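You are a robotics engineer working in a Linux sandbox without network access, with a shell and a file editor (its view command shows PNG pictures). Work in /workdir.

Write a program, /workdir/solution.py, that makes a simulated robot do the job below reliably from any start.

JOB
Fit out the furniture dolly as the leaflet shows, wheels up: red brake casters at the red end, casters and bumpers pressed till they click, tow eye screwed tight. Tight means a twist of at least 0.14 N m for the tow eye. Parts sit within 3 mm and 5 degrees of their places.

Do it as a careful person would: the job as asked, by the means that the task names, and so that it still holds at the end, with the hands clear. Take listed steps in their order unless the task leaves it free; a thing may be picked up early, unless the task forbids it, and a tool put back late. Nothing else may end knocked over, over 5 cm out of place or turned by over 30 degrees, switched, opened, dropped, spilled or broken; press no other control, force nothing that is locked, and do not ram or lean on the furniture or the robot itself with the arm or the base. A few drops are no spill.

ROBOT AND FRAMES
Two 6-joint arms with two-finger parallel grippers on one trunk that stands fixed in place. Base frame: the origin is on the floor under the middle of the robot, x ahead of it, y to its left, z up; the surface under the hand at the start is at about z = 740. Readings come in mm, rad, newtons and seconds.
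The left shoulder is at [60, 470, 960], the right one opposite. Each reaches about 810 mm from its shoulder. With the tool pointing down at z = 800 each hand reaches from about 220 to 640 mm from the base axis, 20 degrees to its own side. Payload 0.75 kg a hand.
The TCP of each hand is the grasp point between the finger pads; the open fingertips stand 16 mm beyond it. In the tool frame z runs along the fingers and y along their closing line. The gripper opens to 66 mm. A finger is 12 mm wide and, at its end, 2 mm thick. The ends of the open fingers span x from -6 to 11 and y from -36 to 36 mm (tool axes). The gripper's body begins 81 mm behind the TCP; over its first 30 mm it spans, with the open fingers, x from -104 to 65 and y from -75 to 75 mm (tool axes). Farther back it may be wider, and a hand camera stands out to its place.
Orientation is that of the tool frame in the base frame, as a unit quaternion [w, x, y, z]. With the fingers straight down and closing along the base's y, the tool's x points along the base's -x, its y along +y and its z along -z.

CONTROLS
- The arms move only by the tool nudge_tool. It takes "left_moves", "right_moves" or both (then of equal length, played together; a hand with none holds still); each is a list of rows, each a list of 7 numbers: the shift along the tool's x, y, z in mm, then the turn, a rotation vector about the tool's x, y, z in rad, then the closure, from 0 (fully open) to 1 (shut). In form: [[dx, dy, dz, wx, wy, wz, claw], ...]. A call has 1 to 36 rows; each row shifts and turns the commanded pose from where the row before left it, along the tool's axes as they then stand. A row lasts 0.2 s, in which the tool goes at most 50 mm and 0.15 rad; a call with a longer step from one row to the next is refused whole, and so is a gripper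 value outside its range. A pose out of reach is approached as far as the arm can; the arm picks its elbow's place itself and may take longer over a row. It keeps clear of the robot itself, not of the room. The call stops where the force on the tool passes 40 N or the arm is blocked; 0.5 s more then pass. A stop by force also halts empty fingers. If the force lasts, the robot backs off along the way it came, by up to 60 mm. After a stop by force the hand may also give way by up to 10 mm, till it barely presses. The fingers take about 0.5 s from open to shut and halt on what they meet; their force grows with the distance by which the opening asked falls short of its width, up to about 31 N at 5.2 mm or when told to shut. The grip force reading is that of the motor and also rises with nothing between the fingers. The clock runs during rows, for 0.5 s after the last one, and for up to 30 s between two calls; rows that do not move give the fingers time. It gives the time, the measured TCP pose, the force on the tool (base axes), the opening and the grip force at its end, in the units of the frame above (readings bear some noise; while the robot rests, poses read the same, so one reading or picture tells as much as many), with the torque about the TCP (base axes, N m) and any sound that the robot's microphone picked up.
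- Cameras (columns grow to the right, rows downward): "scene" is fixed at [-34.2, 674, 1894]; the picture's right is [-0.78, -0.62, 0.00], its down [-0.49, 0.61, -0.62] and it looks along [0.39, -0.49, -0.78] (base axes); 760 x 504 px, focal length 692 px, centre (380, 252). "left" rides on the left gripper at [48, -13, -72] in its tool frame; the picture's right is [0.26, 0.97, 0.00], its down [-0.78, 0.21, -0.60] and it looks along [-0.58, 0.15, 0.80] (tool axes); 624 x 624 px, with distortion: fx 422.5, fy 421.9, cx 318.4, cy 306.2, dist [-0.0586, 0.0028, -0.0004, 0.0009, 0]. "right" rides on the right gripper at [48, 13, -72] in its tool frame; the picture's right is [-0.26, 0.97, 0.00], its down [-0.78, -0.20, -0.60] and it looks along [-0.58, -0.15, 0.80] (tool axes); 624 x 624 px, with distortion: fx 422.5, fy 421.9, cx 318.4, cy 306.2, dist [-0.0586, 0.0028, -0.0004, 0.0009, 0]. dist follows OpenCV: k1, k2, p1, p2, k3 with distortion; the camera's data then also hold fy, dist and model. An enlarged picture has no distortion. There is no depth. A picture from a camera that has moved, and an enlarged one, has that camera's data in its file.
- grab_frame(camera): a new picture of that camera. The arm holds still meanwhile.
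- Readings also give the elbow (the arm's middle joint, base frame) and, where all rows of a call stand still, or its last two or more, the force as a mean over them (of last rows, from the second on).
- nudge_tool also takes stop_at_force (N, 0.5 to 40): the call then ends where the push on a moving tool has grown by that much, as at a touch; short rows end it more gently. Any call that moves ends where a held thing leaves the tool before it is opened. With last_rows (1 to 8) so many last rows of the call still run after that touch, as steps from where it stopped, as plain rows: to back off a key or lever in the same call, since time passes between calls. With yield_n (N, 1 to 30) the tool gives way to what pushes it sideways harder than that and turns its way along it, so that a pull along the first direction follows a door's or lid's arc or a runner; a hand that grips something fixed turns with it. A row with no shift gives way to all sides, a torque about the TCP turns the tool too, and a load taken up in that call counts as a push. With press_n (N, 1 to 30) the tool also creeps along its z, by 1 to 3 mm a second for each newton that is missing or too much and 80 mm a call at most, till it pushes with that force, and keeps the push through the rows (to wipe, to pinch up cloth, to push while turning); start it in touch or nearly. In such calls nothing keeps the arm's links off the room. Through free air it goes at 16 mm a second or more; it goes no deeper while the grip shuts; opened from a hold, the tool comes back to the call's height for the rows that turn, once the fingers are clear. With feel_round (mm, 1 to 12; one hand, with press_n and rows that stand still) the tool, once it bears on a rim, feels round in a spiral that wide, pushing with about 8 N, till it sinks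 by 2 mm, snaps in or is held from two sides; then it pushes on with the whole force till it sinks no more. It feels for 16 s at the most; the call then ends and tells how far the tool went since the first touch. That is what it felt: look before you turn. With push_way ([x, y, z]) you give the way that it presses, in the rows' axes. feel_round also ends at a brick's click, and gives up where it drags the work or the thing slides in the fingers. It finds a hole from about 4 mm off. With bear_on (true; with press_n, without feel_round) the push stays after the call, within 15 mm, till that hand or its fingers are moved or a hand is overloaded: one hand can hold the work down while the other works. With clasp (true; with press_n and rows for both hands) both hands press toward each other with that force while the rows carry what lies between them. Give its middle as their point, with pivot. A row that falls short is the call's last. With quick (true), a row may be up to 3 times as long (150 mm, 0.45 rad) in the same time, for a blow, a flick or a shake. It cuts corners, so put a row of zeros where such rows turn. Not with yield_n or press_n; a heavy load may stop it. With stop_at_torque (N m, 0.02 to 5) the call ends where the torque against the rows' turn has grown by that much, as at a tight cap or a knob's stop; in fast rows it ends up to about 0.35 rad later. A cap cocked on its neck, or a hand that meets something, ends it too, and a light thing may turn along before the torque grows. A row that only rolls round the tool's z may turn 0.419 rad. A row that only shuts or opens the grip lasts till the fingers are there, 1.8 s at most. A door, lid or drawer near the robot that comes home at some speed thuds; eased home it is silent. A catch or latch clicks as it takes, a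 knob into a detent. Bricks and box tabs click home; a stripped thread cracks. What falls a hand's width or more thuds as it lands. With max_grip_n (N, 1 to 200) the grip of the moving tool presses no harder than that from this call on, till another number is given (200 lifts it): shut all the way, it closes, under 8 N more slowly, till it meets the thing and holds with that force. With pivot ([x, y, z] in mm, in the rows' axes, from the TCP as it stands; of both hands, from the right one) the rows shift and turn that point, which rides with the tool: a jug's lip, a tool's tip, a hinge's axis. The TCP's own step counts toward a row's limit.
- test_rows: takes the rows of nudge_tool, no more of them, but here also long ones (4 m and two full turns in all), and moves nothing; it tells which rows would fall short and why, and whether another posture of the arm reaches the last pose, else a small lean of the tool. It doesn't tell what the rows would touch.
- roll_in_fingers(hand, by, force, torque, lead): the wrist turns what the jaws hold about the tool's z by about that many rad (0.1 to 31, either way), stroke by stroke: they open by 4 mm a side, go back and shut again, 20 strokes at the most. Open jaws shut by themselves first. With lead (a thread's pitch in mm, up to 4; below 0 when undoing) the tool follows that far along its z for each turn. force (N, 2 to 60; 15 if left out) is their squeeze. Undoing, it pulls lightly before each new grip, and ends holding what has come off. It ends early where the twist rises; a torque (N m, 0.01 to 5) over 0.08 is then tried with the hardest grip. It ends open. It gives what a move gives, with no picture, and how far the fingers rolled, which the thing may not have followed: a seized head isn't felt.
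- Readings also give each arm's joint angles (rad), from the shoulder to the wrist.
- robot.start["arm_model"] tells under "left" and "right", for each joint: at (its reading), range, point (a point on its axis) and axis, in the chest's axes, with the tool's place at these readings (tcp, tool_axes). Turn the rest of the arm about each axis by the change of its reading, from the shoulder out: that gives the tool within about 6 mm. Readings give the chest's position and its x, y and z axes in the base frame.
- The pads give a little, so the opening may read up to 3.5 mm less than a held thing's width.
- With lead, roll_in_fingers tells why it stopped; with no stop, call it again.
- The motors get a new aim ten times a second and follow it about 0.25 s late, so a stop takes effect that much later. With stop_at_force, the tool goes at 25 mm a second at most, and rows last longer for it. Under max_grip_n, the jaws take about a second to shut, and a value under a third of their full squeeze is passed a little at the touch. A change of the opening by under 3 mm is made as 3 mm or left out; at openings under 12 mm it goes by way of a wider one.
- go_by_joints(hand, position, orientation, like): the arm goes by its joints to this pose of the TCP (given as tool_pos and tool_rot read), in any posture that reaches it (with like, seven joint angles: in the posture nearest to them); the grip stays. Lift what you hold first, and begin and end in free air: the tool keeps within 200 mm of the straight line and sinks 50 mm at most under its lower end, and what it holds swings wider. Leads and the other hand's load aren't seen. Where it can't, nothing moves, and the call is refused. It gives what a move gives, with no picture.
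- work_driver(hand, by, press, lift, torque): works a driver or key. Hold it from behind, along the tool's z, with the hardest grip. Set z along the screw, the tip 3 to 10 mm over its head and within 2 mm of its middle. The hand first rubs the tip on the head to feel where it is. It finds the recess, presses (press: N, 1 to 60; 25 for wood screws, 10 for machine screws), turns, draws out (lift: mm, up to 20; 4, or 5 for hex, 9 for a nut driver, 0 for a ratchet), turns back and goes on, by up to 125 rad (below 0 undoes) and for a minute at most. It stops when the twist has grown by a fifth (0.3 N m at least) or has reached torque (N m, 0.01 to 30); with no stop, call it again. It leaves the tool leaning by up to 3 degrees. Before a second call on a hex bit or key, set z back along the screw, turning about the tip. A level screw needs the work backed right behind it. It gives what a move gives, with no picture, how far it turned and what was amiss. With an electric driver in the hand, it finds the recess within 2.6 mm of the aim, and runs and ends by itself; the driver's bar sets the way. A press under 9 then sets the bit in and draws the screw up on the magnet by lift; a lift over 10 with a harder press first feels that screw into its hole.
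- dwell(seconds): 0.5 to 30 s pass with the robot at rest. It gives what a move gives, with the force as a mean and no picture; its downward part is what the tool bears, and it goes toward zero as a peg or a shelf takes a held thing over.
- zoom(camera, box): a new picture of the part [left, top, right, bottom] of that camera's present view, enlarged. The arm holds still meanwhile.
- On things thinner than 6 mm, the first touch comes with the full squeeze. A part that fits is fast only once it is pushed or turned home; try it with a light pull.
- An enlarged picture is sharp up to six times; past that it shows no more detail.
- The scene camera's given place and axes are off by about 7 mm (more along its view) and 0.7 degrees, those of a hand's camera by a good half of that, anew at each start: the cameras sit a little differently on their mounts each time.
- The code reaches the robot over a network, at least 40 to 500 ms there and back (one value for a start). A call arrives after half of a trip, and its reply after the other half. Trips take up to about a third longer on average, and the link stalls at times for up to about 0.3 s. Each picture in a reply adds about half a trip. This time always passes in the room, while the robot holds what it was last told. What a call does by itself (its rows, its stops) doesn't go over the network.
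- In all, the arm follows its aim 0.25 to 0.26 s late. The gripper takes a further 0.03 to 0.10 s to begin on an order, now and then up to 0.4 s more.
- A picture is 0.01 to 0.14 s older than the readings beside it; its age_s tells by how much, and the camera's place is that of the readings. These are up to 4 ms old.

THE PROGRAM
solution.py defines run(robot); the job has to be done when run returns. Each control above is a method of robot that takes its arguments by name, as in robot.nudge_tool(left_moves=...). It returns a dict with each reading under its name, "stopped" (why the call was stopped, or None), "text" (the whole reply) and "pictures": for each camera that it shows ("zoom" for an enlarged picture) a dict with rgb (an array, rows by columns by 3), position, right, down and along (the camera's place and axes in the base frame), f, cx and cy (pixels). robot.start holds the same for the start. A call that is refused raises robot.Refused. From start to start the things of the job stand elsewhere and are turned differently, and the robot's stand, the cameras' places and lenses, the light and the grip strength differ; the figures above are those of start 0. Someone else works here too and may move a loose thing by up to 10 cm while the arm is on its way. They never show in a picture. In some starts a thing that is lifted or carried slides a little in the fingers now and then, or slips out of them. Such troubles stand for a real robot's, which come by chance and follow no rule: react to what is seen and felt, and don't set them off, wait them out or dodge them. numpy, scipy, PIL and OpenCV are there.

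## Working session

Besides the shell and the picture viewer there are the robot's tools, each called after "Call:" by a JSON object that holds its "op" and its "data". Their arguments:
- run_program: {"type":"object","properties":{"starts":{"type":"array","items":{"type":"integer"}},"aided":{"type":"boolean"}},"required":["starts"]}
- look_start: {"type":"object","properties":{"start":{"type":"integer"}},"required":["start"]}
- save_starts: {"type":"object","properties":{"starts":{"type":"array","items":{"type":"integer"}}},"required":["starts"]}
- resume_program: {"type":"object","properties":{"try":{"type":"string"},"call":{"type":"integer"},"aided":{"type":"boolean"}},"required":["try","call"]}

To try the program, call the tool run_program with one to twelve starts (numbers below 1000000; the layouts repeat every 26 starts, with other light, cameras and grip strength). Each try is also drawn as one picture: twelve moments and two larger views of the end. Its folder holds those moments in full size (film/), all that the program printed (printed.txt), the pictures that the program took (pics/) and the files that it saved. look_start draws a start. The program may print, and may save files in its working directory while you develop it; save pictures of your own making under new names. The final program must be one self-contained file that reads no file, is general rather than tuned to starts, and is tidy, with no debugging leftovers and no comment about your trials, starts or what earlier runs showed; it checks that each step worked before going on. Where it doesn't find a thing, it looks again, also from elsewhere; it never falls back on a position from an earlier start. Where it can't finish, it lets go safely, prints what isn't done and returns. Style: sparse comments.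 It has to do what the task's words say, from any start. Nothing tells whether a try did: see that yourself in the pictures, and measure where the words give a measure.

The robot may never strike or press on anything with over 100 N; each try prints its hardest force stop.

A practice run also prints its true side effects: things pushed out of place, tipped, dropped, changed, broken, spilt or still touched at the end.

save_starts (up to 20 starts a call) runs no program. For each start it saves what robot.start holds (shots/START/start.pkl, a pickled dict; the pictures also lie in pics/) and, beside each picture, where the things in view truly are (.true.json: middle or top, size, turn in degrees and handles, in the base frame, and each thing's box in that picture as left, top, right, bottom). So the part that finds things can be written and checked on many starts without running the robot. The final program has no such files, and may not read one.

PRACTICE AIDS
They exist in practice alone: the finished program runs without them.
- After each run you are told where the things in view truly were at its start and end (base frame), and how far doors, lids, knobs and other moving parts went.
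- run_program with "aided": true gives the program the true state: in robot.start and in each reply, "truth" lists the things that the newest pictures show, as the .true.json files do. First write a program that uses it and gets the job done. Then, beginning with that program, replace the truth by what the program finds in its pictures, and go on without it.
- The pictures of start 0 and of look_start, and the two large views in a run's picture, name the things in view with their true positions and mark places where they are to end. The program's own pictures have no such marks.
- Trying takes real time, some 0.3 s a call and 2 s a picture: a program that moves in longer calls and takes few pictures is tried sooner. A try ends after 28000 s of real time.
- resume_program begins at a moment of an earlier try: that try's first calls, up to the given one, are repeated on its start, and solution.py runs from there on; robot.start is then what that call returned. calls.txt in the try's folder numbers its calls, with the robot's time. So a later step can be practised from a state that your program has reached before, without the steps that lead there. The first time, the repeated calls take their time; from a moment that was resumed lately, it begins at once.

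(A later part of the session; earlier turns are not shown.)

```bash
cd /workdir; cat src/a_geom.py src/b_model.py src/c_parts.py
```

```text
import contextlib
import functools
import itertools
import math

import cv2
import numpy as np
from scipy import ndimage
from scipy.spatial import ConvexHull
from scipy.spatial.transform import Rotation

HANDS = ("left", "right")
TABLE = 740.0
EX, EY, EZ = np.eye(3)
DEG = math.pi / 180


# ---------------------------------------------------------------- geometry

def vec(*values):
    return np.array(values, float)


def norm(v):
    return float(np.linalg.norm(v))


def unit(v):
    v = np.asarray(v, float)
    return v / np.maximum(np.linalg.norm(v, axis=-1, keepdims=True), 1e-12)


def wrap(angle):
    return (angle + math.pi) % (2 * math.pi) - math.pi


def turn(v):
    return cv2.Rodrigues(np.asarray(v, float).reshape(3, 1))[0]


def turns(axis, angles):
    K, angles = np.cross(np.eye(3), axis), np.asarray(angles)[..., None, None]
    return np.eye(3) + np.sin(angles) * K + (1 - np.cos(angles)) * (K @ K)


def rotvec(R):
    return Rotation.from_matrix(R).as_rotvec()


def heading(v):
    return math.atan2(v[1], v[0])


def swing(a, b):
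    """The shortest rotation that takes direction a to direction b."""
    axis = np.cross(a, b)
    return turn(unit(axis) * math.atan2(norm(axis), np.dot(a, b)))


def tilt_of(R):
    """The angle between a pose's z and straight up."""
    return np.arccos(np.clip(R[..., 2, 2], -1, 1))


class Pose:
    def __init__(self, p=(0, 0, 0), R=None):
        self.p = np.array(p, float)
        self.R = np.eye(3) if R is None else np.array(R, float)

    def __matmul__(self, other):
        if isinstance(other, Pose):
            return Pose(self.p + self.R @ other.p, self.R @ other.R)
        return np.asarray(other, float) @ self.R.T + self.p

    def inv(self):
        return Pose(-self.R.T @ self.p, self.R.T)

    def moved(self, shift):
        return Pose(self.p + shift, self.R)

    def turned(self, R, about=None):
        about = self.p if about is None else about
        return Pose(about + R @ (self.p - about), R @ self.R)

    def toward(self, other, share):
        step = turn(rotvec(other.R @ self.R.T) * share)
        return Pose(self.p + share * (other.p - self.p), step @ self.R)

    @property
    def yaw(self):
        return heading(self.R[:, 0])


def flat(x, y, yaw=0.0, z=TABLE):
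    return Pose((x, y, z), turn(EZ * yaw))


class Picture:
    """A camera picture with its lens and the camera's pose as given."""

    def __init__(self, data):
        self.rgb = np.asarray(data["rgb"])[..., :3].astype(np.float32)
        u, _, v = np.linalg.svd(np.array([data["right"], data["down"], data["along"]], float).T)
        self.given = Pose(data["position"], u @ v)
        self.pose = self.given
        self.f = vec(data["f"], data.get("fy", data["f"]))
        self.centre = vec(data["cx"], data["cy"]) - 0.5
        self.dist = np.array(data.get("dist", np.zeros(5)), float)
        self.size = vec(self.rgb.shape[1], self.rgb.shape[0])
        self.hidden = np.zeros(self.rgb.shape[:2], bool)
        self.blurs = {}

    def pixels(self, points):
        """Pixels of points given in the camera's own axes."""
        depth = np.maximum(points[..., 2], 1.0)
        x, y = np.clip(points[..., 0] / depth, -2, 2), np.clip(points[..., 1] / depth, -2, 2)
        r = np.minimum(x * x + y * y, 2.5)
        k1, k2, p1, p2, k3 = self.dist
        gain = 1 + r * (k1 + r * (k2 + r * k3))
        xy = np.stack([x * gain + 2 * p1 * x * y + p2 * (r + 2 * x * x),
                       y * gain + 2 * p2 * x * y + p1 * (r + 2 * y * y)], -1)
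        return xy * self.f + self.centre

    def project(self, points):
        return self.pixels(self.pose.inv() @ points)

    def rays(self, pixels):
        """Directions of pixels in the camera's own axes."""
        want = np.asarray(pixels, float)
        ray = np.concatenate([(want - self.centre) / self.f, np.ones(want.shape[:-1] + (1,))], -1)
        for _ in range(4 if self.dist.any() else 0):
            ray[..., :2] += (want - self.pixels(ray)) / self.f
        return ray

    def on_level(self, pixels, z):
        ray = self.rays(pixels) @ self.pose.R.T
        return self.pose.p + ray * ((z - self.pose.p[2]) / np.minimum(ray[..., 2:], -1e-3))

    def shows(self, pixels, margin=3):
        inside = np.all((pixels >= margin) & (pixels <= self.size - 1 - margin), -1)
        at = np.clip(np.rint(pixels), 0, self.size - 1).astype(int)
        return inside & ~self.hidden[at[..., 1], at[..., 0]]

    def blurred(self, sigma):
        if sigma not in self.blurs:
            self.blurs[sigma] = cv2.GaussianBlur(self.rgb, (0, 0), sigma)
        return self.blurs[sigma]

    def colours(self, pixels, sigma=0.7):
        return sample(self.blurred(sigma), pixels)


def sample(image, pixels):
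    at = np.asarray(pixels, np.float32)
    count = at.size // 2
    grid = np.zeros((-(-max(count, 1) // 512) * 512, 2), np.float32)
    grid[:count] = at.reshape(-1, 2)
    out = cv2.remap(image, grid.reshape(-1, 512, 2), None, cv2.INTER_LINEAR, borderMode=cv2.BORDER_REPLICATE)
    return out.reshape((-1,) + image.shape[2:])[:count].reshape(at.shape[:-1] + image.shape[2:])


# ---------------------------------------------------------------- shapes

PAINT = {"table": (140, 140, 140), "wood": (206, 167, 121), "red": (185, 73, 71), "hole": (39, 26, 15),
         "white": (238, 236, 232), "black": (58, 58, 61), "void": (14, 14, 14), "yellow": (229, 193, 67),
         "grey": (110, 112, 117), "hub": (54, 54, 55), "block": (146, 114, 91), "screw": (195, 196, 199),
         "steel": (140, 133, 127), "brass": (180, 150, 70), "bore": (103, 99, 94), "finger": (26, 26, 28),
         "tray": (82, 83, 89)}
PAINT_INDEX = {name: i for i, name in enumerate(PAINT)}
COLOURS = np.array(list(PAINT.values()), float)
DARK = [PAINT_INDEX[name] for name in ("hole", "black", "void", "finger", "hub")]
SHINY = [PAINT_INDEX[name] for name in ("steel", "brass")]


def rebound(rays, normal):
    """How steeply rays rise once a mirror has turned them."""
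    return rays[..., 2] - 2 * np.sum(rays * normal, -1) * normal[..., 2]


def shaded(paint, normal):
    return COLOURS[paint] * (0.6 + 0.4 * np.clip(normal[..., 2:], 0, 1))


class Solid:
    """A convex body of one colour."""

    def __init__(self, points, paint, used=True):
        points = np.asarray(points, float)
        hull = ConvexHull(points)
        self.paint, self.used = PAINT_INDEX[paint], used
        self.corners = points[hull.vertices]
        self.planes = hull.equations[np.unique(hull.equations.round(5), axis=0, return_index=True)[1]]
        self.centre = (points.min(0) + points.max(0)) / 2
        self.radius = np.linalg.norm(points - self.centre, axis=1).max() + 0.1
        face, corner = np.nonzero(hull.neighbors > np.arange(len(hull.neighbors))[:, None])
        sides = np.stack([hull.equations[face], hull.equations[hull.neighbors[face, corner]]], 1)
        ends = np.stack([points[hull.simplices[face, (corner + k) % 3]] for k in (1, 2)], 1)
        bend = np.sum(sides[:, 0, :3] * sides[:, 1, :3], 1)
        real = bend < 0.99995
        self.sides, self.ends, self.sharp = sides[real], ends[real], bend[real] < 0.5

    def outline(self, eye):
        front = self.sides[..., :3] @ eye + self.sides[..., 3] > 0
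        return self.ends[(front[:, 0] != front[:, 1]) | (front[:, 0] & self.sharp)]

    def hit(self, eye, rays):
        """Distance along each unit ray, infinite for a miss, and the normal met."""
        slope = rays @ self.planes[:, :3].T
        slope[np.abs(slope) < 1e-9] = 1e-9
        at = -(self.planes[:, :3] @ eye + self.planes[:, 3]) / slope
        entry = np.where(slope < 0, at, -np.inf)
        first = entry.max(1)
        met = (first < np.where(slope > 0, at, np.inf).min(1)) & (first > 0)
        return np.where(met, first, np.inf), self.planes[entry.argmax(1), :3]

    def distance(self, points):
        """Roughly how far outside the points lie."""
        return (points @ self.planes[:, :3].T + self.planes[:, 3]).max(-1)


def box(xs, ys, zs, paint, used=True):
    return Solid(list(itertools.product(xs, ys, zs)), paint, used)


def lathe(profile, paint, at=(0, 0, 0), axis=EZ, sides=32, used=True):
    angles = np.arange(sides) * 2 * math.pi / sides
    grow = 2 / (1 + math.cos(math.pi / sides))
    points = [(r * grow * math.cos(a), r * grow * math.sin(a), z) for r, z in profile for a in angles]
    return Solid(Pose(at, swing(EZ, axis)) @ points, paint, used)


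def disc(radius, paint, at, axis=EZ, thick=0.06, used=True):
    return lathe([(radius, 0), (radius, thick)], paint, at, axis, 24, used)


def cast(scene, eye, rays):
    """What the rays meet first among (solids, pose) pairs: distance, paint and normal."""
    reach, paint = np.full(len(rays), np.inf), np.zeros(len(rays), int)
    normal = np.tile(EZ, (len(rays), 1))
    for solids, pose in scene:
        local_eye, local_rays = pose.inv() @ eye, rays @ pose.R
        offsets = np.array([solid.centre for solid in solids]) - local_eye
        near = (offsets @ local_rays.T) ** 2 > (np.sum(offsets ** 2, 1) - [solid.radius ** 2 for solid in solids])[:, None]
        for k in np.flatnonzero(near.any(1)):
            tried = np.flatnonzero(near[k])
            distance, met = solids[k].hit(local_eye, local_rays[tried])
            nearer = distance < reach[tried]
            won = tried[nearer]
            reach[won], paint[won], normal[won] = distance[nearer], solids[k].paint, met[nearer] @ pose.R.T
    return reach, paint, normal


# ---------------------------------------------------------------- fitting a shape to a picture

class Edges:
    """Points on the visible edges of a shape, with the change of colour expected across each."""

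    def __init__(self, picture, solids, pose, others=(), spacing=5.0, backdrop="table", margin=0):
        to_camera = picture.pose.inv() @ pose
        ends = np.concatenate([s.outline(to_camera.inv().p) for s in solids if s.used])
        length = np.linalg.norm(ends[:, 1] - ends[:, 0], axis=1)
        which = np.repeat(np.arange(len(ends)), np.ceil(length / 0.5).astype(int))
        share = (np.arange(len(which)) - np.searchsorted(which, which) + 0.5) / np.bincount(which)[which]
        way = unit(ends[which, 1] - ends[which, 0])
        points = ends[which, 0] + way * (share * length[which])[:, None]
        seen = to_camera @ points
        pixels = picture.pixels(seen)
        along = picture.pixels(to_camera @ (points + 0.5 * way)) - pixels
        run = np.cumsum(np.minimum(np.linalg.norm(along, axis=1), spacing))
        keep = (np.diff(np.floor(run / spacing), prepend=0) > 0) & (seen[:, 2] > 15)
        keep &= np.all(np.abs(seen[:, :2]) < 1.2 * seen[:, 2:], 1)
        keep &= np.all((pixels > -margin) & (pixels < picture.size + margin), 1)
        points, seen, pixels = points[keep], seen[keep], pixels[keep]
        across = unit(along[keep])[:, ::-1] * (1, -1)

        rays = [unit(seen)] + [unit(picture.rays(pixels + side * 1.3 * across)) for side in (1, -1)]
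        rays = np.array(rays) @ picture.pose.R.T
        reach, paint, normal = cast([(solids, pose), *others], picture.pose.p, rays.reshape(-1, 3))
        reach, paint, normal = reach.reshape(3, -1), paint.reshape(3, -1)[1:], normal.reshape(3, -1, 3)[1:]
        beyond = np.isinf(reach[1:])
        paint[beyond] = PAINT_INDEX[backdrop or "table"]
        colour, shiny, dark = shaded(paint, normal), np.isin(paint, SHINY), np.isin(paint, DARK).any(0)
        # Steel that faces down or sideways mirrors what lies behind it, a little darker.
        mirrors = shiny & (rebound(rays[1:], normal) < -0.3)
        colour = np.where((mirrors & ~dark)[..., None], 0.75 * colour[::-1], colour)
        hue = unit(colour[0]) - unit(colour[1])
        by_hue = (np.linalg.norm(hue, axis=1) > 0.1) & ~dark
        step = colour[0] - colour[1]
        probe = np.where(by_hue[:, None], unit(hue), np.sign(step.sum(1, keepdims=True) + 1e-6) * unit(np.ones(3)))
        contrast = np.sum(probe * step, 1) / (colour.mean((0, 2)) + 15)
        loose = (shiny & ~mirrors).any(0) & ~by_hue & ~dark
        loose |= (paint == PAINT_INDEX["white"]).any(0) & ~by_hue & (contrast < 0.2)
        if backdrop is None:
            loose |= beyond.any(0) & ~dark
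        loose &= paint[0] != paint[1]
        keep = (reach[0] > np.linalg.norm(seen, axis=1) - 0.4) & (loose | (contrast > 0.1)) & ~shiny.all(0)
        if not np.isin(PAINT_INDEX["finger"], [s.paint for s in solids]):
            keep &= (paint != PAINT_INDEX["finger"]).all(0)
        self.points, self.pixels, self.across = points[keep], pixels[keep], across[keep]
        self.probe, self.loose = probe[keep], loose[keep]
        self.contrast = np.where(loose, 0.4, np.clip(contrast, 0.15, 1.0))[keep]
        self.weight = np.where(loose, 0.4, np.where(paint[0] == paint[1], 0.4, 1.0))[keep]

    def response(self, picture, pixels, sigma, pick=slice(None)):
        """How well the picture shows each edge at these pixels (edges by places by 2); 1 is as expected."""
        reach = self.across[pick, None] * (0.6 + 0.9 * sigma)
        ahead, behind = picture.colours(pixels + reach, sigma), picture.colours(pixels - reach, sigma)
        change = ahead - behind
        value = np.where(self.loose[pick, None], np.linalg.norm(change, axis=2), np.sum(change * self.probe[pick, None], 2))
        light = ndimage.uniform_filter1d((ahead + behind).mean(2) / 2, 5, axis=1, mode="nearest") + 15
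        return value / light / (0.6 * self.contrast[pick, None]) * picture.shows(pixels)


def spread(shift, tilt, spin=None, axes=None):
    """Covariance of a pose's error: a shift in mm and a turn in degrees."""
    angles = np.broadcast_to(tilt, 3) if spin is None else (tilt, tilt, spin)
    cov = np.diag(np.r_[np.broadcast_to(shift, 3), np.array(angles) * DEG] ** 2)
    both = np.kron(np.eye(2), np.eye(3) if axes is None else axes)
    return both @ cov @ both.T


def skew(v):
    return np.cross(np.eye(3), v)


def about(cov, lever):
    """The same covariance told at a point that lies `lever` from the first."""
    move = np.eye(6)
    move[:3, 3:] = -skew(lever)
    return move @ cov @ move.T


def gap(pose, base):
    return np.r_[pose.p - base.p, rotvec(pose.R @ base.R.T)]


def stepped(pose, delta):
    return Pose(pose.p + delta[:3], turn(delta[3:]) @ pose.R)


class Fit:
    def __init__(self, pose, information=None, score=0.0, count=0):
        self.pose, self.score, self.count = pose, score, count
        self.merit = self.rank = 0.0
        self.information = np.zeros((6, 6)) if information is None else information


def pixel_slopes(picture, edges, pose):
    arms = edges.points @ pose.R.T
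    moves = [np.tile(e, (len(arms), 1)) for e in np.eye(3)] + [np.cross(e, arms) for e in np.eye(3)]
    here = picture.project(arms + pose.p)
    steps = [0.05] * 3 + [0.0005] * 3
    return here, np.stack([np.sum((picture.project(arms + pose.p + m * s) - here) * edges.across, 1) / s
                           for m, s in zip(moves, steps)], 1)


def slide(picture, solids, pose, radius, others=(), backdrop="table", best=1, points=260):
    """Turns of the line of sight, up to `radius` pixels, that lay the shape best on the picture."""
    edges = Edges(picture, solids, pose, others, 4.0, backdrop, margin=radius / 2)
    if len(edges.points) < 8:
        return []
    pick = slice(None, None, max(1, len(edges.points) // points))
    pitch = 2.0 if radius <= 24 else 3.0 if radius <= 70 else 4.0
    steps = np.arange(-math.ceil(radius / pitch), math.ceil(radius / pitch) + 1) * pitch
    shifts = np.stack(np.meshgrid(steps, steps), -1).reshape(-1, 2)
    value = np.clip(edges.response(picture, edges.pixels[pick, None] + shifts, pitch * 0.8, pick), -0.3, 0.8)
    score = (edges.weight[pick] @ value / edges.weight[pick].sum()).reshape(len(steps), -1)
    peaks = np.flatnonzero(score == ndimage.maximum_filter(score, 5))
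    middle, found = edges.pixels.mean(0), []
    for i in peaks[np.argsort(-score.flat[peaks])][:best]:
        sight = unit(picture.rays(np.array([middle, middle + shifts[i]]))) @ picture.pose.R.T
        found.append((score.flat[i], swing(*sight)))
    return found


def refine(picture, solids, pose, cov, others=(), backdrop="table", prior=None, reaches=(9, 6, 4, 3, 2.5)):
    """Least squares on the edges' offsets, held to the prior pose by its covariance."""
    prior, stiffness = prior or pose, np.linalg.inv(cov)
    fit, edges = Fit(pose), None
    for level, reach in enumerate(reaches):
        if level % 2 == 0:
            edges = Edges(picture, solids, pose, others, 4.0, backdrop)
            if len(edges.points) < 8:
                return Fit(pose)
        here, slopes = pixel_slopes(picture, edges, pose)
        offsets = np.linspace(-reach, reach, 2 * int(2 * reach) + 1)
        value = edges.response(picture, here[:, None] + offsets[:, None] * edges.across[:, None], 1.2 if reach > 4 else 0.7)
        peak = (value[:, 1:-1] >= value[:, :-2]) & (value[:, 1:-1] > value[:, 2:])
        merit = peak * np.minimum(value[:, 1:-1], 0.8 + 0.2 * value[:, 1:-1]) * np.exp(-0.7 * (offsets[1:-1] / reach) ** 2)
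        at, rows = merit.argmax(1) + 1, np.arange(len(here))
        left, top, right = value[rows, at - 1], value[rows, at], value[rows, at + 1]
        offset = offsets[at] + (offsets[1] - offsets[0]) * 0.5 * np.clip((right - left) / (2 * top - left - right + 1e-9), -1, 1)
        strength = np.clip((top - 0.15) / 0.4, 0, 1) * (merit.max(1) > 0) * edges.weight
        delta, lag = np.zeros(6), gap(pose, prior)
        for scale in (0.6 * reach, 0.4 * reach, 0.3 * reach, 0.3 * reach):
            weight = strength / (1 + ((offset - slopes @ delta) / scale) ** 2) ** 2
            information = slopes.T @ (slopes * weight[:, None]) / 1.5 ** 2
            delta = np.linalg.solve(information + stiffness, slopes.T @ (weight * offset) / 1.5 ** 2 - stiffness @ lag)
        pose = stepped(pose, delta)
        good = strength * (np.abs(offset - slopes @ delta) < 1.5)
        in_view = edges.weight * picture.shows(here)
        fit = Fit(pose, information, good.sum() / max(in_view.sum(), 8), good.sum())
    return fit


def locate(picture, solids, guesses, cov, radius, others=(), backdrop="table", tries=2):
    """The best fit of a shape near any of the guessed poses."""
    starts = [(score, guess, R) for guess in guesses
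              for score, R in slide(picture, solids, guess, radius, others, backdrop, tries)]
    starts.sort(key=lambda start: -start[0])
    fits = [Fit(guesses[0])]
    for score, guess, R in starts[:tries]:
        if score > 0.6 * starts[0][0]:
            moved = Pose(guess.turned(R, picture.pose.p).p, guess.R)
            eased = cov + spread(norm(moved.p - guess.p) / 2, 0)
            fits.append(refine(picture, solids, moved, eased, others, backdrop, guess))
    return max(fits, key=lambda fit: fit.score * min(fit.count, 40))


# ---------------------------------------------------------------- the things, in their own axes (mm)

RAIL_TOP, BAR_TOP, BLOCK_TOP = 41.0, 22.0, 34.0
FLANGE, SHANK, STEM, EYE_SHANK, RING = 10.0, 28.0, 30.0, 11.0, 22.0
SOCKETS = [vec(x, y, RAIL_TOP) for x in (-125, 125) for y in (-82.5, 82.5)]
INSERT = vec(0, -82.5, RAIL_TOP)
PIN_X, PIN_Y, PIN_HEIGHT = 152.3, 24.0, 17.0
AXLE = vec(14, 0, 43)


def frame_shape():
    solids = [disc(8, "brass", INSERT, used=False), disc(4.15, "hole", INSERT, thick=0.12)]
    for side in (-1, 1):
        solids += [box((-160, 160), (55 * side, 110 * side), (BAR_TOP, RAIL_TOP), "wood"),
                   box((90 * side, 160 * side), (-110, 110), (2, BAR_TOP), "red" if side > 0 else "wood"),
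                   box((91 * side, 159 * side), (-109, 109), (0, 2), "void", used=False),
                   box((147.5, 159), (56.5 * side, 108.5 * side), (RAIL_TOP, RAIL_TOP + 0.06), "red")]
        for end in (-1, 1):
            solids += [disc(4, "screw", (101 * end, y * side, RAIL_TOP), thick=0.5) for y in (65.5, 99.5)]
            solids.append(lathe([(3, 0), (3, PIN_HEIGHT - 4), (1.5, PIN_HEIGHT)], "steel",
                                (PIN_X * end, PIN_Y * side, BAR_TOP), sides=12, used=False))
    return solids + [disc(9.25, "hole", socket) for socket in SOCKETS]


def bushing_shape():
    return [lathe([(14.15, 0), (14.15, FLANGE)], "white"), disc(7, "bore", (0, 0, FLANGE)),
            lathe([(6.5, -SHANK), (9, 3.5 - SHANK), (9, 0)], "white")]


def bumper_shape():
    return [box((-17, 17), (-40, 40), (0, 25.8), "black"), box((-12.2, 12.2), (-12.2, 12.2), (25.8, 26), "yellow"),
            *[disc(3.9, "void", (0, y, 25.8)) for y in (-PIN_Y, PIN_Y)]]


def caster_shape(paint):
    tread = [(22.5, -9), (24.25, -8.25), (25, -6.5), (25, 6.5), (24.25, 8.25), (22.5, 9)]
    plate = [(-13.8, 12), (13.6, 12)] + [(AXLE[0] + 7.7 * math.cos(a), AXLE[2] + 7.7 * math.sin(a))
                                         for a in np.arange(5) * math.pi / 4]
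    solids = [lathe(tread, paint, AXLE, EY), lathe([(15, -9.2), (15, 9.2)], "hub", AXLE, EY),
              lathe([(14, 0), (16, 2), (16, 10), (14, 12)], "steel"),
              lathe([(3.2, -STEM), (5, 6 - STEM), (5, 0)], "steel", sides=16)]
    solids += [Solid([(x, side * y, z) for x, z in plate for y in (10.8, 12.8)], "steel") for side in (-1, 1)]
    return solids + [box((12, 40), (-10.5, 10.5), (11.7, 15.5), "red")] * (paint == "red")


def eye_shape():
    ring = [[((13.9 + 3.9 * math.cos(b)) * math.cos(a), 3.9 * math.sin(b), RING + (13.9 + 3.9 * math.cos(b)) * math.sin(a))
             for b in np.arange(12) * math.pi / 6] for a in np.arange(15) * math.pi / 7]
    return [lathe([(9.8, 0), (9.8, 2.9)], "steel"), disc(9.8, "screw", (0, 0, 2.9)),
            lathe([(3, -EYE_SHANK), (4, 1 - EYE_SHANK), (4, 0)], "steel", sides=16),
            *[Solid(a + b, "steel") for a, b in zip(ring, ring[1:])]]


def block_shape(half, holes, radius):
    return [box((-half[0], half[0]), (-half[1], half[1]), (0, BLOCK_TOP), "block"),
            *[disc(radius, "hole", hole) for hole in holes]]


def finger_shapes(opening):
    wedge = [(8.4, -0.07, 16), (-1.6, -0.07, 16), (8.3, 1.85, 16), (-1.6, 1.85, 16),
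             (22.7, 7.2, -36), (-19.9, 4.9, -36), (18.9, 24.25, -36), (-19.9, 24.25, -36)]
    return [Solid([(x, side * (opening / 2 + y), z) for x, y, z in wedge], "finger") for side in (-1, 1)]


def carriage_shapes(opening):
    steps = [(5, -36), (27, -36), (-5, -55), (42, -70), (-5, -81), (42, -81)]
    return [Solid([(x, side * (opening / 2 + y), z) for x in (-24, 24) for y, z in steps], "finger") for side in (-1, 1)]


PALM = [box((-30, 30), (-62, 62), (-111, -81), "finger"), box((-104, -50), (-21, 21), (-140, -88), "finger"),
        box((30, 65), (-28, 28), (-100, -66), "finger"), box((-35, 35), (-35, 35), (-215, -111), "finger")]


def hand_shapes(opening):
    return finger_shapes(opening) + carriage_shapes(opening) + PALM


BUSHING_HOLES = [vec(x, y, BLOCK_TOP) for x in (-30, 30) for y in (-55, 0)]
EYE_HOLE = vec(0, 55, BLOCK_TOP)
CASTER_HOLES = [vec(x, y, BLOCK_TOP) for x in (-35, 35) for y in (-40, 40)]
SHAPES = {"frame": frame_shape(), "bushing": bushing_shape(), "bumper": bumper_shape(), "eye": eye_shape(),
          "plain caster": caster_shape("grey"), "brake caster": caster_shape("red"),
          "bushing block": block_shape((55, 80), BUSHING_HOLES, 9.8),
          "caster block": block_shape((60, 70), CASTER_HOLES, 6.2),
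          "tray": [box((-64, 64), (-49, 49), (0, 28), "tray")]}
```

```bash
cd /workdir; cat src/d_arm.py src/e_body.py
```

```text
# ---------------------------------------------------------------- one arm

JOINTS = [0, 1, 3, 4, 5, 6]
OPENING = 66.0
STIFFNESS = vec(70, 220, 250, 50, 60, 10)           # N m per rad
LAG_RISING = vec(-3, -15, -7, -3, -4, -3) / 1000    # reading less aim, of a joint that has just moved that way
LAG_FALLING = vec(3, 27, 5, 3, 4, 4) / 1000
SLACK = vec(1, 2, 2, 2, 2, 4) / 1000                # smaller moves of a joint are not tried
LONGEST = 600.0                                     # from the shoulder to the wrist


def stretch_cost(span):
    return (np.maximum(span - 555, 0) / 30) ** 2


class Arm:
    """Kinematics and readings of one arm. Poses are true ones, by the calibration, unless called read."""

    def __init__(self, name, start):
        model, self.name = start["arm_model"][name], name
        self.limits = np.array(model["range"])[JOINTS]
        self.points = np.array(model["point"])[JOINTS] + start["chest position"]
        self.axes, self.rest = unit(np.array(model["axis"])[JOINTS]), np.array(model["at"])[JOINTS]
        self.end = Pose(np.add(model["tcp"], start["chest position"]), Rotation.from_matrix(np.array(model["tool_axes"]).T).as_matrix())
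        self.points, self.axes, self.end = self.chain(np.zeros(6))
        self.rest = np.zeros(6)
        self.shoulder = self.points[1]
        self.signs = np.sign(self.axes[:, 1] + self.axes[:, 2])
        upper = self.points[2] - self.shoulder
        self.upper, self.crook = norm(upper), math.atan2(upper[0], upper[2])
        self.fore, self.hand = norm(self.points[4] - self.points[2]), norm(self.end.p - self.points[4])
        self.errors = np.zeros(15)   # joint offsets, shift of the stand, shift and turn of the camera
        self.claw = 0.0
        self.read(start)
        self.lose_aim()
        self.given_mount = self.read_pose.inv() @ Picture(start["pictures"][name]).given

    def chain(self, q):
        moved, points, axes = Pose(), [], []
        for point, axis, angle in zip(self.points, self.axes, q - self.rest):
            points.append(moved @ point)
            axes.append(moved.R @ axis)
            moved = moved @ Pose().turned(turn(axis * angle), point)
        return np.array(points), np.array(axes), moved @ self.end

    def forward(self, q):
        return self.chain(q)[2]

    def jacobian(self, q, point=None):
        points, axes, tool = self.chain(q)
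        return np.vstack([np.cross(axes, (tool.p if point is None else point) - points).T, axes.T])

    def tool_at(self, q, errors=None):
        errors = self.errors if errors is None else errors
        return self.forward(q + errors[:6]).moved(errors[6:9])

    def mount(self, errors=None):
        errors = self.errors if errors is None else errors
        return self.given_mount @ Pose(errors[9:12], turn(errors[12:]))

    @property
    def tool(self):
        return self.tool_at(self.q)

    def shapes(self, q, opening):
        """The hand and the long links, roughly, as (solids, pose) pairs."""
        points, axes, tool = self.chain(q + self.errors[:6])
        scene = [(hand_shapes(opening), tool.moved(self.errors[6:9]))]
        for a, b in ((points[1], points[2]), (points[2], points[4])):
            way = unit(b - a)
            link = box((-45, norm(b - a) + 30), (-52, 52), (-45, 45), "finger")
            scene.append(([link], Pose(a, np.stack([way, axes[1], np.cross(way, axes[1])], 1))))
        return scene

    def angles(self, R, p):
        """Joint readings, elbow up, for tool poses, and how far each wrist lies from the shoulder."""
        x, y, z = np.moveaxis(p - self.hand * R[..., 2] - self.shoulder - self.errors[6:9], -1, 0)
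        span, azimuth = np.sqrt(x * x + y * y + z * z), np.arctan2(y, x)
        reached = np.minimum(span, self.upper + self.fore - 1.5)
        bend = np.arccos(np.clip((reached ** 2 - self.upper ** 2 - self.fore ** 2) / (2 * self.upper * self.fore), -1, 1))
        lean = np.arctan2(np.hypot(x, y), z) - np.arctan2(self.fore * np.sin(bend), self.upper + self.fore * np.cos(bend))
        rest = np.swapaxes(turns(EZ, azimuth) @ turns(EY, lean + bend), -1, -2) @ R
        q = np.stack([azimuth, lean - self.crook, bend + self.crook, np.arctan2(rest[..., 1, 2], rest[..., 0, 2]),
                      np.arccos(np.clip(rest[..., 2, 2], -1, 1)), np.arctan2(rest[..., 2, 1], -rest[..., 2, 0])], -1)
        return q * self.signs - self.errors[:6], span

    def solve(self, pose):
        """Joint readings for a pose, or for the nearest that the arm gets to it."""
        return np.clip(self.angles(pose.R, pose.p)[0], self.limits[:, 0] + 0.03, self.limits[:, 1] - 0.03)

    def strain(self, R, p):
        """How awkward tool poses are for the arm; infinite beyond its reach."""
        q, span = self.angles(R, p)
        room = np.minimum(q - self.limits[:, 0], self.limits[:, 1] - q).min(-1)
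        cost = stretch_cost(span) + (np.maximum(25 * DEG - q[..., 4], 0) / (12 * DEG)) ** 2
        cost += (q[..., 3] / (100 * DEG)) ** 4 + (np.maximum(0.45 - room, 0) * 3) ** 2
        return np.where((span > 190) & (span < LONGEST) & (room > 0.1) & (q[..., 4] > 10 * DEG), cost, np.inf)

    def read(self, reply):
        w, x, y, z = reply[self.name + "_tool_rot"]
        self.q = np.array(reply[self.name + "_joint angles"])[JOINTS]
        self.settle_on(Pose(reply[self.name + "_tool_pos"], Rotation.from_quat([x, y, z, w]).as_matrix()))
        self.opening = reply[self.name + "_grip_width"]
        self.force = np.array(reply.get(self.name + "_mean force", reply[self.name + "_contact_force"]))
        self.torque = np.array(reply[self.name + "_torque"])

    def settle_on(self, read_pose):
        """Sharpen the rounded joint readings with a reading of the tool's pose."""
        weights = vec(1, 1, 1, 200, 200, 200)
        J = self.jacobian(self.q) * weights[:, None]
        miss = gap(read_pose, self.forward(self.q)) * weights
        self.q = self.q + np.linalg.solve(J.T @ J + 400 * np.eye(6), J.T @ miss)
        self.read_pose = read_pose

    def line(self, q_from, q_to):
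        """Joint readings along a straight line of the TCP, a row apart."""
        a, b = self.tool_at(q_from), self.tool_at(q_to)
        sweep = np.abs(q_to - q_from)
        steps = math.ceil(max(norm(b.p - a.p) / 28, norm(rotvec(b.R @ a.R.T)) / 0.13, sweep.max() / 0.16, 1))
        path = []
        for share in np.arange(1, steps) / steps:
            blend = q_from + share * (q_to - q_from)
            path.append(self.solve(Pose(a.p + share * (b.p - a.p), self.tool_at(blend).R)))
        return path + [q_to]

    def lose_aim(self):
        self.aim, self.push, self.run, self.doubt = self.q.copy(), np.zeros(6), np.zeros(6), 20.0

    def rows(self, path, force=None, point=None):
        """Rows that lead the soft joints along a path of readings and then push with a force at a point."""
        aims, at = [self.aim + self.push], self.q
        self.run = np.zeros(6)
        self.doubt += 0.12 + (np.abs(path[-1] - at).max() / 0.15) ** 2
        self.push = np.zeros(6) if force is None else self.jacobian(self.q, point)[:3].T @ force / 1000 / STIFFNESS
        for q in path:
            step = np.where(np.abs(q - at) > SLACK, q - at, 0)
            self.aim = np.where(step != 0, q - np.where(step > 0, LAG_RISING, LAG_FALLING), self.aim)
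            self.run = step + self.run * (self.run * step >= 0)
            at = at + step
            aims.append(self.aim + self.push)
        poses, rows = [self.forward(q) for q in aims], []
        for a, b in zip(poses, poses[1:]):
            parts = math.ceil(max(norm(b.p - a.p) / 48, norm(rotvec(a.R.T @ b.R)) / 0.145, 1))
            for k in range(parts):
                step = a.toward(b, k / parts).inv() @ a.toward(b, (k + 1) / parts)
                rows.append([*map(float, step.p), *map(float, rotvec(step.R)), float(self.claw)])
        return rows

    def twist(self, angle):
        """A row that turns the aim about the tool's z, whether or not the tool has followed so far."""
        self.aim[5] += angle * self.signs[5]
        return [[0.0] * 5 + [angle, float(self.claw)]]

    @property
    def roll(self):
        return self.q[5] * self.signs[5]

    @property
    def stride(self):
        """How far the aim may be lowered at a time without pressing hard on what is met."""
        return np.clip(3.5 * np.sum(self.jacobian(self.q)[2] ** 2 / STIFFNESS) / 1000, 3, 6)

    def rolled(self, angle):
        """Joint readings, a row apart, for a turn about the tool's z."""
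        return [self.q + np.eye(6)[5] * self.signs[5] * part for part in np.linspace(0, angle, 1 + math.ceil(abs(angle) / 0.14))[1:]]

    def rested_freely(self):
        """After a move through free air the readings tell where the aim lies, but for the scatter of each move."""
        lag, trust = self.q - self.aim, self.doubt / (self.doubt + 1)
        edge = np.where(self.run > 0, LAG_RISING, LAG_FALLING)
        self.aim = self.aim + trust * (lag - np.where(np.abs(self.run) > 3 * SLACK, edge, np.clip(lag, LAG_RISING, LAG_FALLING)))
        self.doubt = trust

    def still(self, count):
        return [[0.0] * 6 + [float(self.claw)]] * count


# ---------------------------------------------------------------- both arms, the cameras and their calibration

def downward(yaw, tilt=0.0):
    """Fingers down with the camera looking along `yaw`; a tilt swings the fingers that way too."""
    return turn(EZ * yaw) @ turn(-EY * tilt) @ np.diag([-1.0, 1.0, -1.0])


def outline_mask(picture, scene, margin):
    mask = np.zeros(picture.hidden.shape, np.uint8)
    for solids, pose in scene:
        for solid in solids:
            ends = picture.pose.inv() @ pose @ solid.ends
            seen = (ends[:, :1] + np.linspace(0, 1, 9)[:, None] * (ends[:, 1:] - ends[:, :1])).reshape(-1, 3)
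            seen = seen[np.all(np.abs(seen[:, :2]) < 1.5 * seen[:, 2:], 1)]
            if len(seen) > 2:
                cv2.fillConvexPoly(mask, cv2.convexHull(np.rint(picture.pixels(seen)).astype(np.int32)), 1)
    return cv2.dilate(mask, np.ones((2 * margin + 1,) * 2, np.uint8)) > 0


def colour_cast(picture):
    """Gains that make the picture's plain grey surfaces grey."""
    rgb = picture.rgb[::4, ::4].reshape(-1, 3)
    rgb = rgb[(rgb.min(1) > 60) & (rgb.max(1) < 245)]
    gains = np.ones(3)
    for width in (0.3, 0.15, 0.08):
        tint = rgb * gains / (rgb * gains).mean(1, keepdims=True)
        plain = np.ptp(tint, axis=1) < width
        if plain.sum() > 300:
            gains /= np.median(tint[plain], 0)
    return gains.astype(np.float32)


class Trouble(Exception):
    """A step did not go as it should."""


class Body:
    ARM_DOUBT = np.r_[vec(0.8, 1, 1.2, 2.5, 2.5, 2.5) * DEG, [6] * 3, 3, 3, 7, [0.3 * DEG] * 3]
    SCENE_DOUBT = np.r_[5, 5, 9, [0.5 * DEG] * 3]
    FRAME_DOUBT = vec(60, 60, 15 * DEG)
    SLOTS = {"left": slice(0, 15), "right": slice(15, 30), "scene": slice(30, 36), "frame": slice(36, 39)}

    def __init__(self, robot):
        self.robot = robot
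        self.arms = {name: Arm(name, robot.start) for name in HANDS}
        self.state = np.zeros(39)
        self.cov = np.diag(np.r_[self.ARM_DOUBT, self.ARM_DOUBT, self.SCENE_DOUBT, self.FRAME_DOUBT] ** 2)
        for name, arm in self.arms.items():
            arm.errors = self.state[self.SLOTS[name]]
        self.first_pictures = robot.start["pictures"]
        self.gains = {name: colour_cast(Picture(data)) for name, data in self.first_pictures.items()}
        self.clicks = 0

    @property
    def frame(self):
        return flat(*self.state[self.SLOTS["frame"]])

    def reset_frame(self, pose, shift, spin):
        slot = self.SLOTS["frame"]
        self.state[slot] = (*pose.p[:2], pose.yaw)
        self.cov[slot], self.cov[:, slot] = 0, 0
        self.cov[slot, slot] = np.diag(vec(shift, shift, spin * DEG) ** 2)

    def doubt_frame(self, shift, spin):
        slot = self.SLOTS["frame"]
        self.cov[slot, slot] += np.diag(vec(shift, shift, spin * DEG) ** 2)

    def doubt_arm(self, arm, shift):
        """The readings are off by a little more or less in each posture."""
        slot = np.arange(len(self.state))[self.SLOTS[arm.name]][6:9]
        self.cov[slot, slot] += shift ** 2

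    def call(self, control, **arguments):
        reply = getattr(self.robot, control)(**arguments)
        if "left_tool_pos" in reply:
            for arm in self.arms.values():
                arm.read(reply)
        self.clicks += "snap" in str(reply.get("heard"))
        return reply

    def play(self, moves, **options):
        """Play rows for one arm or both; gives the reason if they were stopped."""
        count = max(map(len, moves.values()))
        for first in range(0, count, 36):
            rows = {arm.name + "_moves": (rows + arm.still(count - len(rows)))[first:first + 36] for arm, rows in moves.items()}
            stopped = self.call("nudge_tool", **rows, **options)["stopped"]
            if stopped:
                for arm in moves:
                    arm.lose_aim()
                return stopped

    def follow(self, routes):
        """Lead arms in straight lines through poses, pausing at the corners."""
        moves = {}
        for arm, poses in routes.items():
            path = [arm.q]
            for pose in poses:
                line = arm.line(path[-1], arm.solve(pose))
                path += line + line[-1:]
            moves[arm] = arm.rows(path[1:])
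        stopped = self.play(moves)
        if stopped:
            raise Trouble(stopped)
        for arm in routes:
            arm.rested_freely()

    def trim(self, arm, pose, point=(0, 0, 12), sideways=0.8, upright=1.5, tries=4):
        """Work off what is left between the tool and a pose nearby, as seen at a point that rides with the tool."""
        for attempt in range(tries + 1):
            at = arm.tool @ point
            miss = np.r_[pose @ point - at, gap(pose, arm.tool)[3:]]
            if norm(miss[:2]) < sideways and abs(miss[2]) < upright and norm(miss[3:]) < 1.2 * DEG:
                return True
            if attempt < tries:
                weights = vec(1, 1, 0.8 / upright, 35, 35, 35)
                J = arm.jacobian(arm.q, at) * weights[:, None]
                options = []
                for used in ([0, 1, 2, 3, 4, 5], [0, 2, 3, 4, 5], [0, 3, 4, 5], [3, 4, 5]):
                    step = np.zeros(6)
                    step[used] = np.linalg.solve(J[:, used].T @ J[:, used] + 30 * np.eye(len(used)), J[:, used].T @ (miss * weights))
                    options.append((norm(J @ step - miss * weights) ** 2 + 0.35 * len(used), step))
                self.play({arm: arm.rows([arm.q + min(options, key=lambda option: option[0])[1]]) + arm.still(1)})
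                arm.rested_freely()
        return False

    def grip(self, opening, *arms):
        """Take the push off and set the fingers; an opening of 0 grips."""
        moves = {}
        for arm in arms:
            moves[arm] = arm.rows([arm.q] * 3) if arm.push.any() else []
            arm.claw = max(1 - opening / OPENING, 0)
            moves[arm] += arm.still(3)
        self.play(moves)

    def camera_pose(self, picture, state):
        errors = state[self.SLOTS[picture.camera]]
        if picture.camera == "scene":
            return picture.given @ Pose(errors[:3], turn(errors[3:]))
        arm = self.arms[picture.camera]
        return arm.tool_at(picture.q, errors) @ arm.mount(errors)

    def develop(self, camera, data):
        picture = Picture(data)
        picture.camera = camera
        picture.rgb *= self.gains[camera]
        if camera != "scene":
            picture.q, picture.opening = self.arms[camera].q, self.arms[camera].opening
        picture.postures = {name: (arm.q, arm.opening) for name, arm in self.arms.items()}
        self.aim(picture)
        return picture

    def aim(self, picture):
        """Give a picture its camera's pose by the present calibration."""
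        picture.pose = self.camera_pose(picture, self.state)
        if picture.camera != "scene":
            picture.tool = picture.pose @ self.arms[picture.camera].mount().inv()
            hand = finger_shapes(picture.opening) + carriage_shapes(picture.opening + 10)
            picture.hidden = outline_mask(picture, [(hand, picture.tool)], 4)
        else:
            picture.hidden = np.zeros_like(picture.hidden)
        for name, (q, opening) in picture.postures.items():
            if name != picture.camera:
                picture.hidden |= outline_mask(picture, self.arms[name].shapes(q, opening), 3)

    def photo(self, camera, box=None):
        if box is None:
            return self.develop(camera, self.call("grab_frame", camera=camera)["pictures"][camera])
        return self.develop(camera, self.call("zoom", camera=camera, box=[int(v) for v in box])["pictures"]["zoom"])

    def learn(self, picture, fit, placed, noise):
        """Kalman update from a fit of something whose pose follows from the state."""
        def miss(state):
            return gap(picture.pose @ self.camera_pose(picture, state).inv() @ placed(state), fit.pose)

        information = np.linalg.solve(4 * np.eye(6) + fit.information @ noise, fit.information)
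        before, state = self.state.copy(), self.state.copy()
        for _ in range(2):
            left = miss(state)
            H = np.stack([(miss(state + 1e-5 * e) - left) / 1e-5 for e in np.eye(len(state))], 1)
            gain = self.cov @ H.T @ np.linalg.solve(np.eye(6) + information @ H @ self.cov @ H.T, information)
            innovation = H @ (state - before) - left
            state = before + gain @ innovation
        surprise = innovation @ np.linalg.solve(np.eye(6) + information @ H @ self.cov @ H.T, information) @ innovation
        return state, self.cov - gain @ H @ self.cov, surprise

    def accept(self, state, cov):
        self.state[:], self.cov = state, (cov + cov.T) / 2

    def calibrate_mount(self, picture):
        """Find how the camera sits on its mount from the open fingers that it sees."""
        arm, slot = self.arms[picture.camera], self.SLOTS[picture.camera]
        picture.rgb = np.maximum(picture.rgb, 0.45 * np.percentile(picture.rgb, 85))
        picture.hidden[:] = False
        picture.hidden[440:] = True
        cov = about(spread((4, 4, 8), 0.3, axes=picture.pose.R), picture.tool.p - picture.pose.p)
        guesses = [picture.tool.moved(picture.pose.R[:, 2] * depth) for depth in range(-20, 21, 5)]
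        fit = locate(picture, finger_shapes(picture.opening), guesses, cov, 66, tries=4)
        if fit.score > 0.4:
            self.accept(*self.learn(picture, fit, lambda state: arm.tool_at(picture.q, state[slot]), spread(0.3, 1.0))[:2])
        self.aim(picture)
        return fit
```

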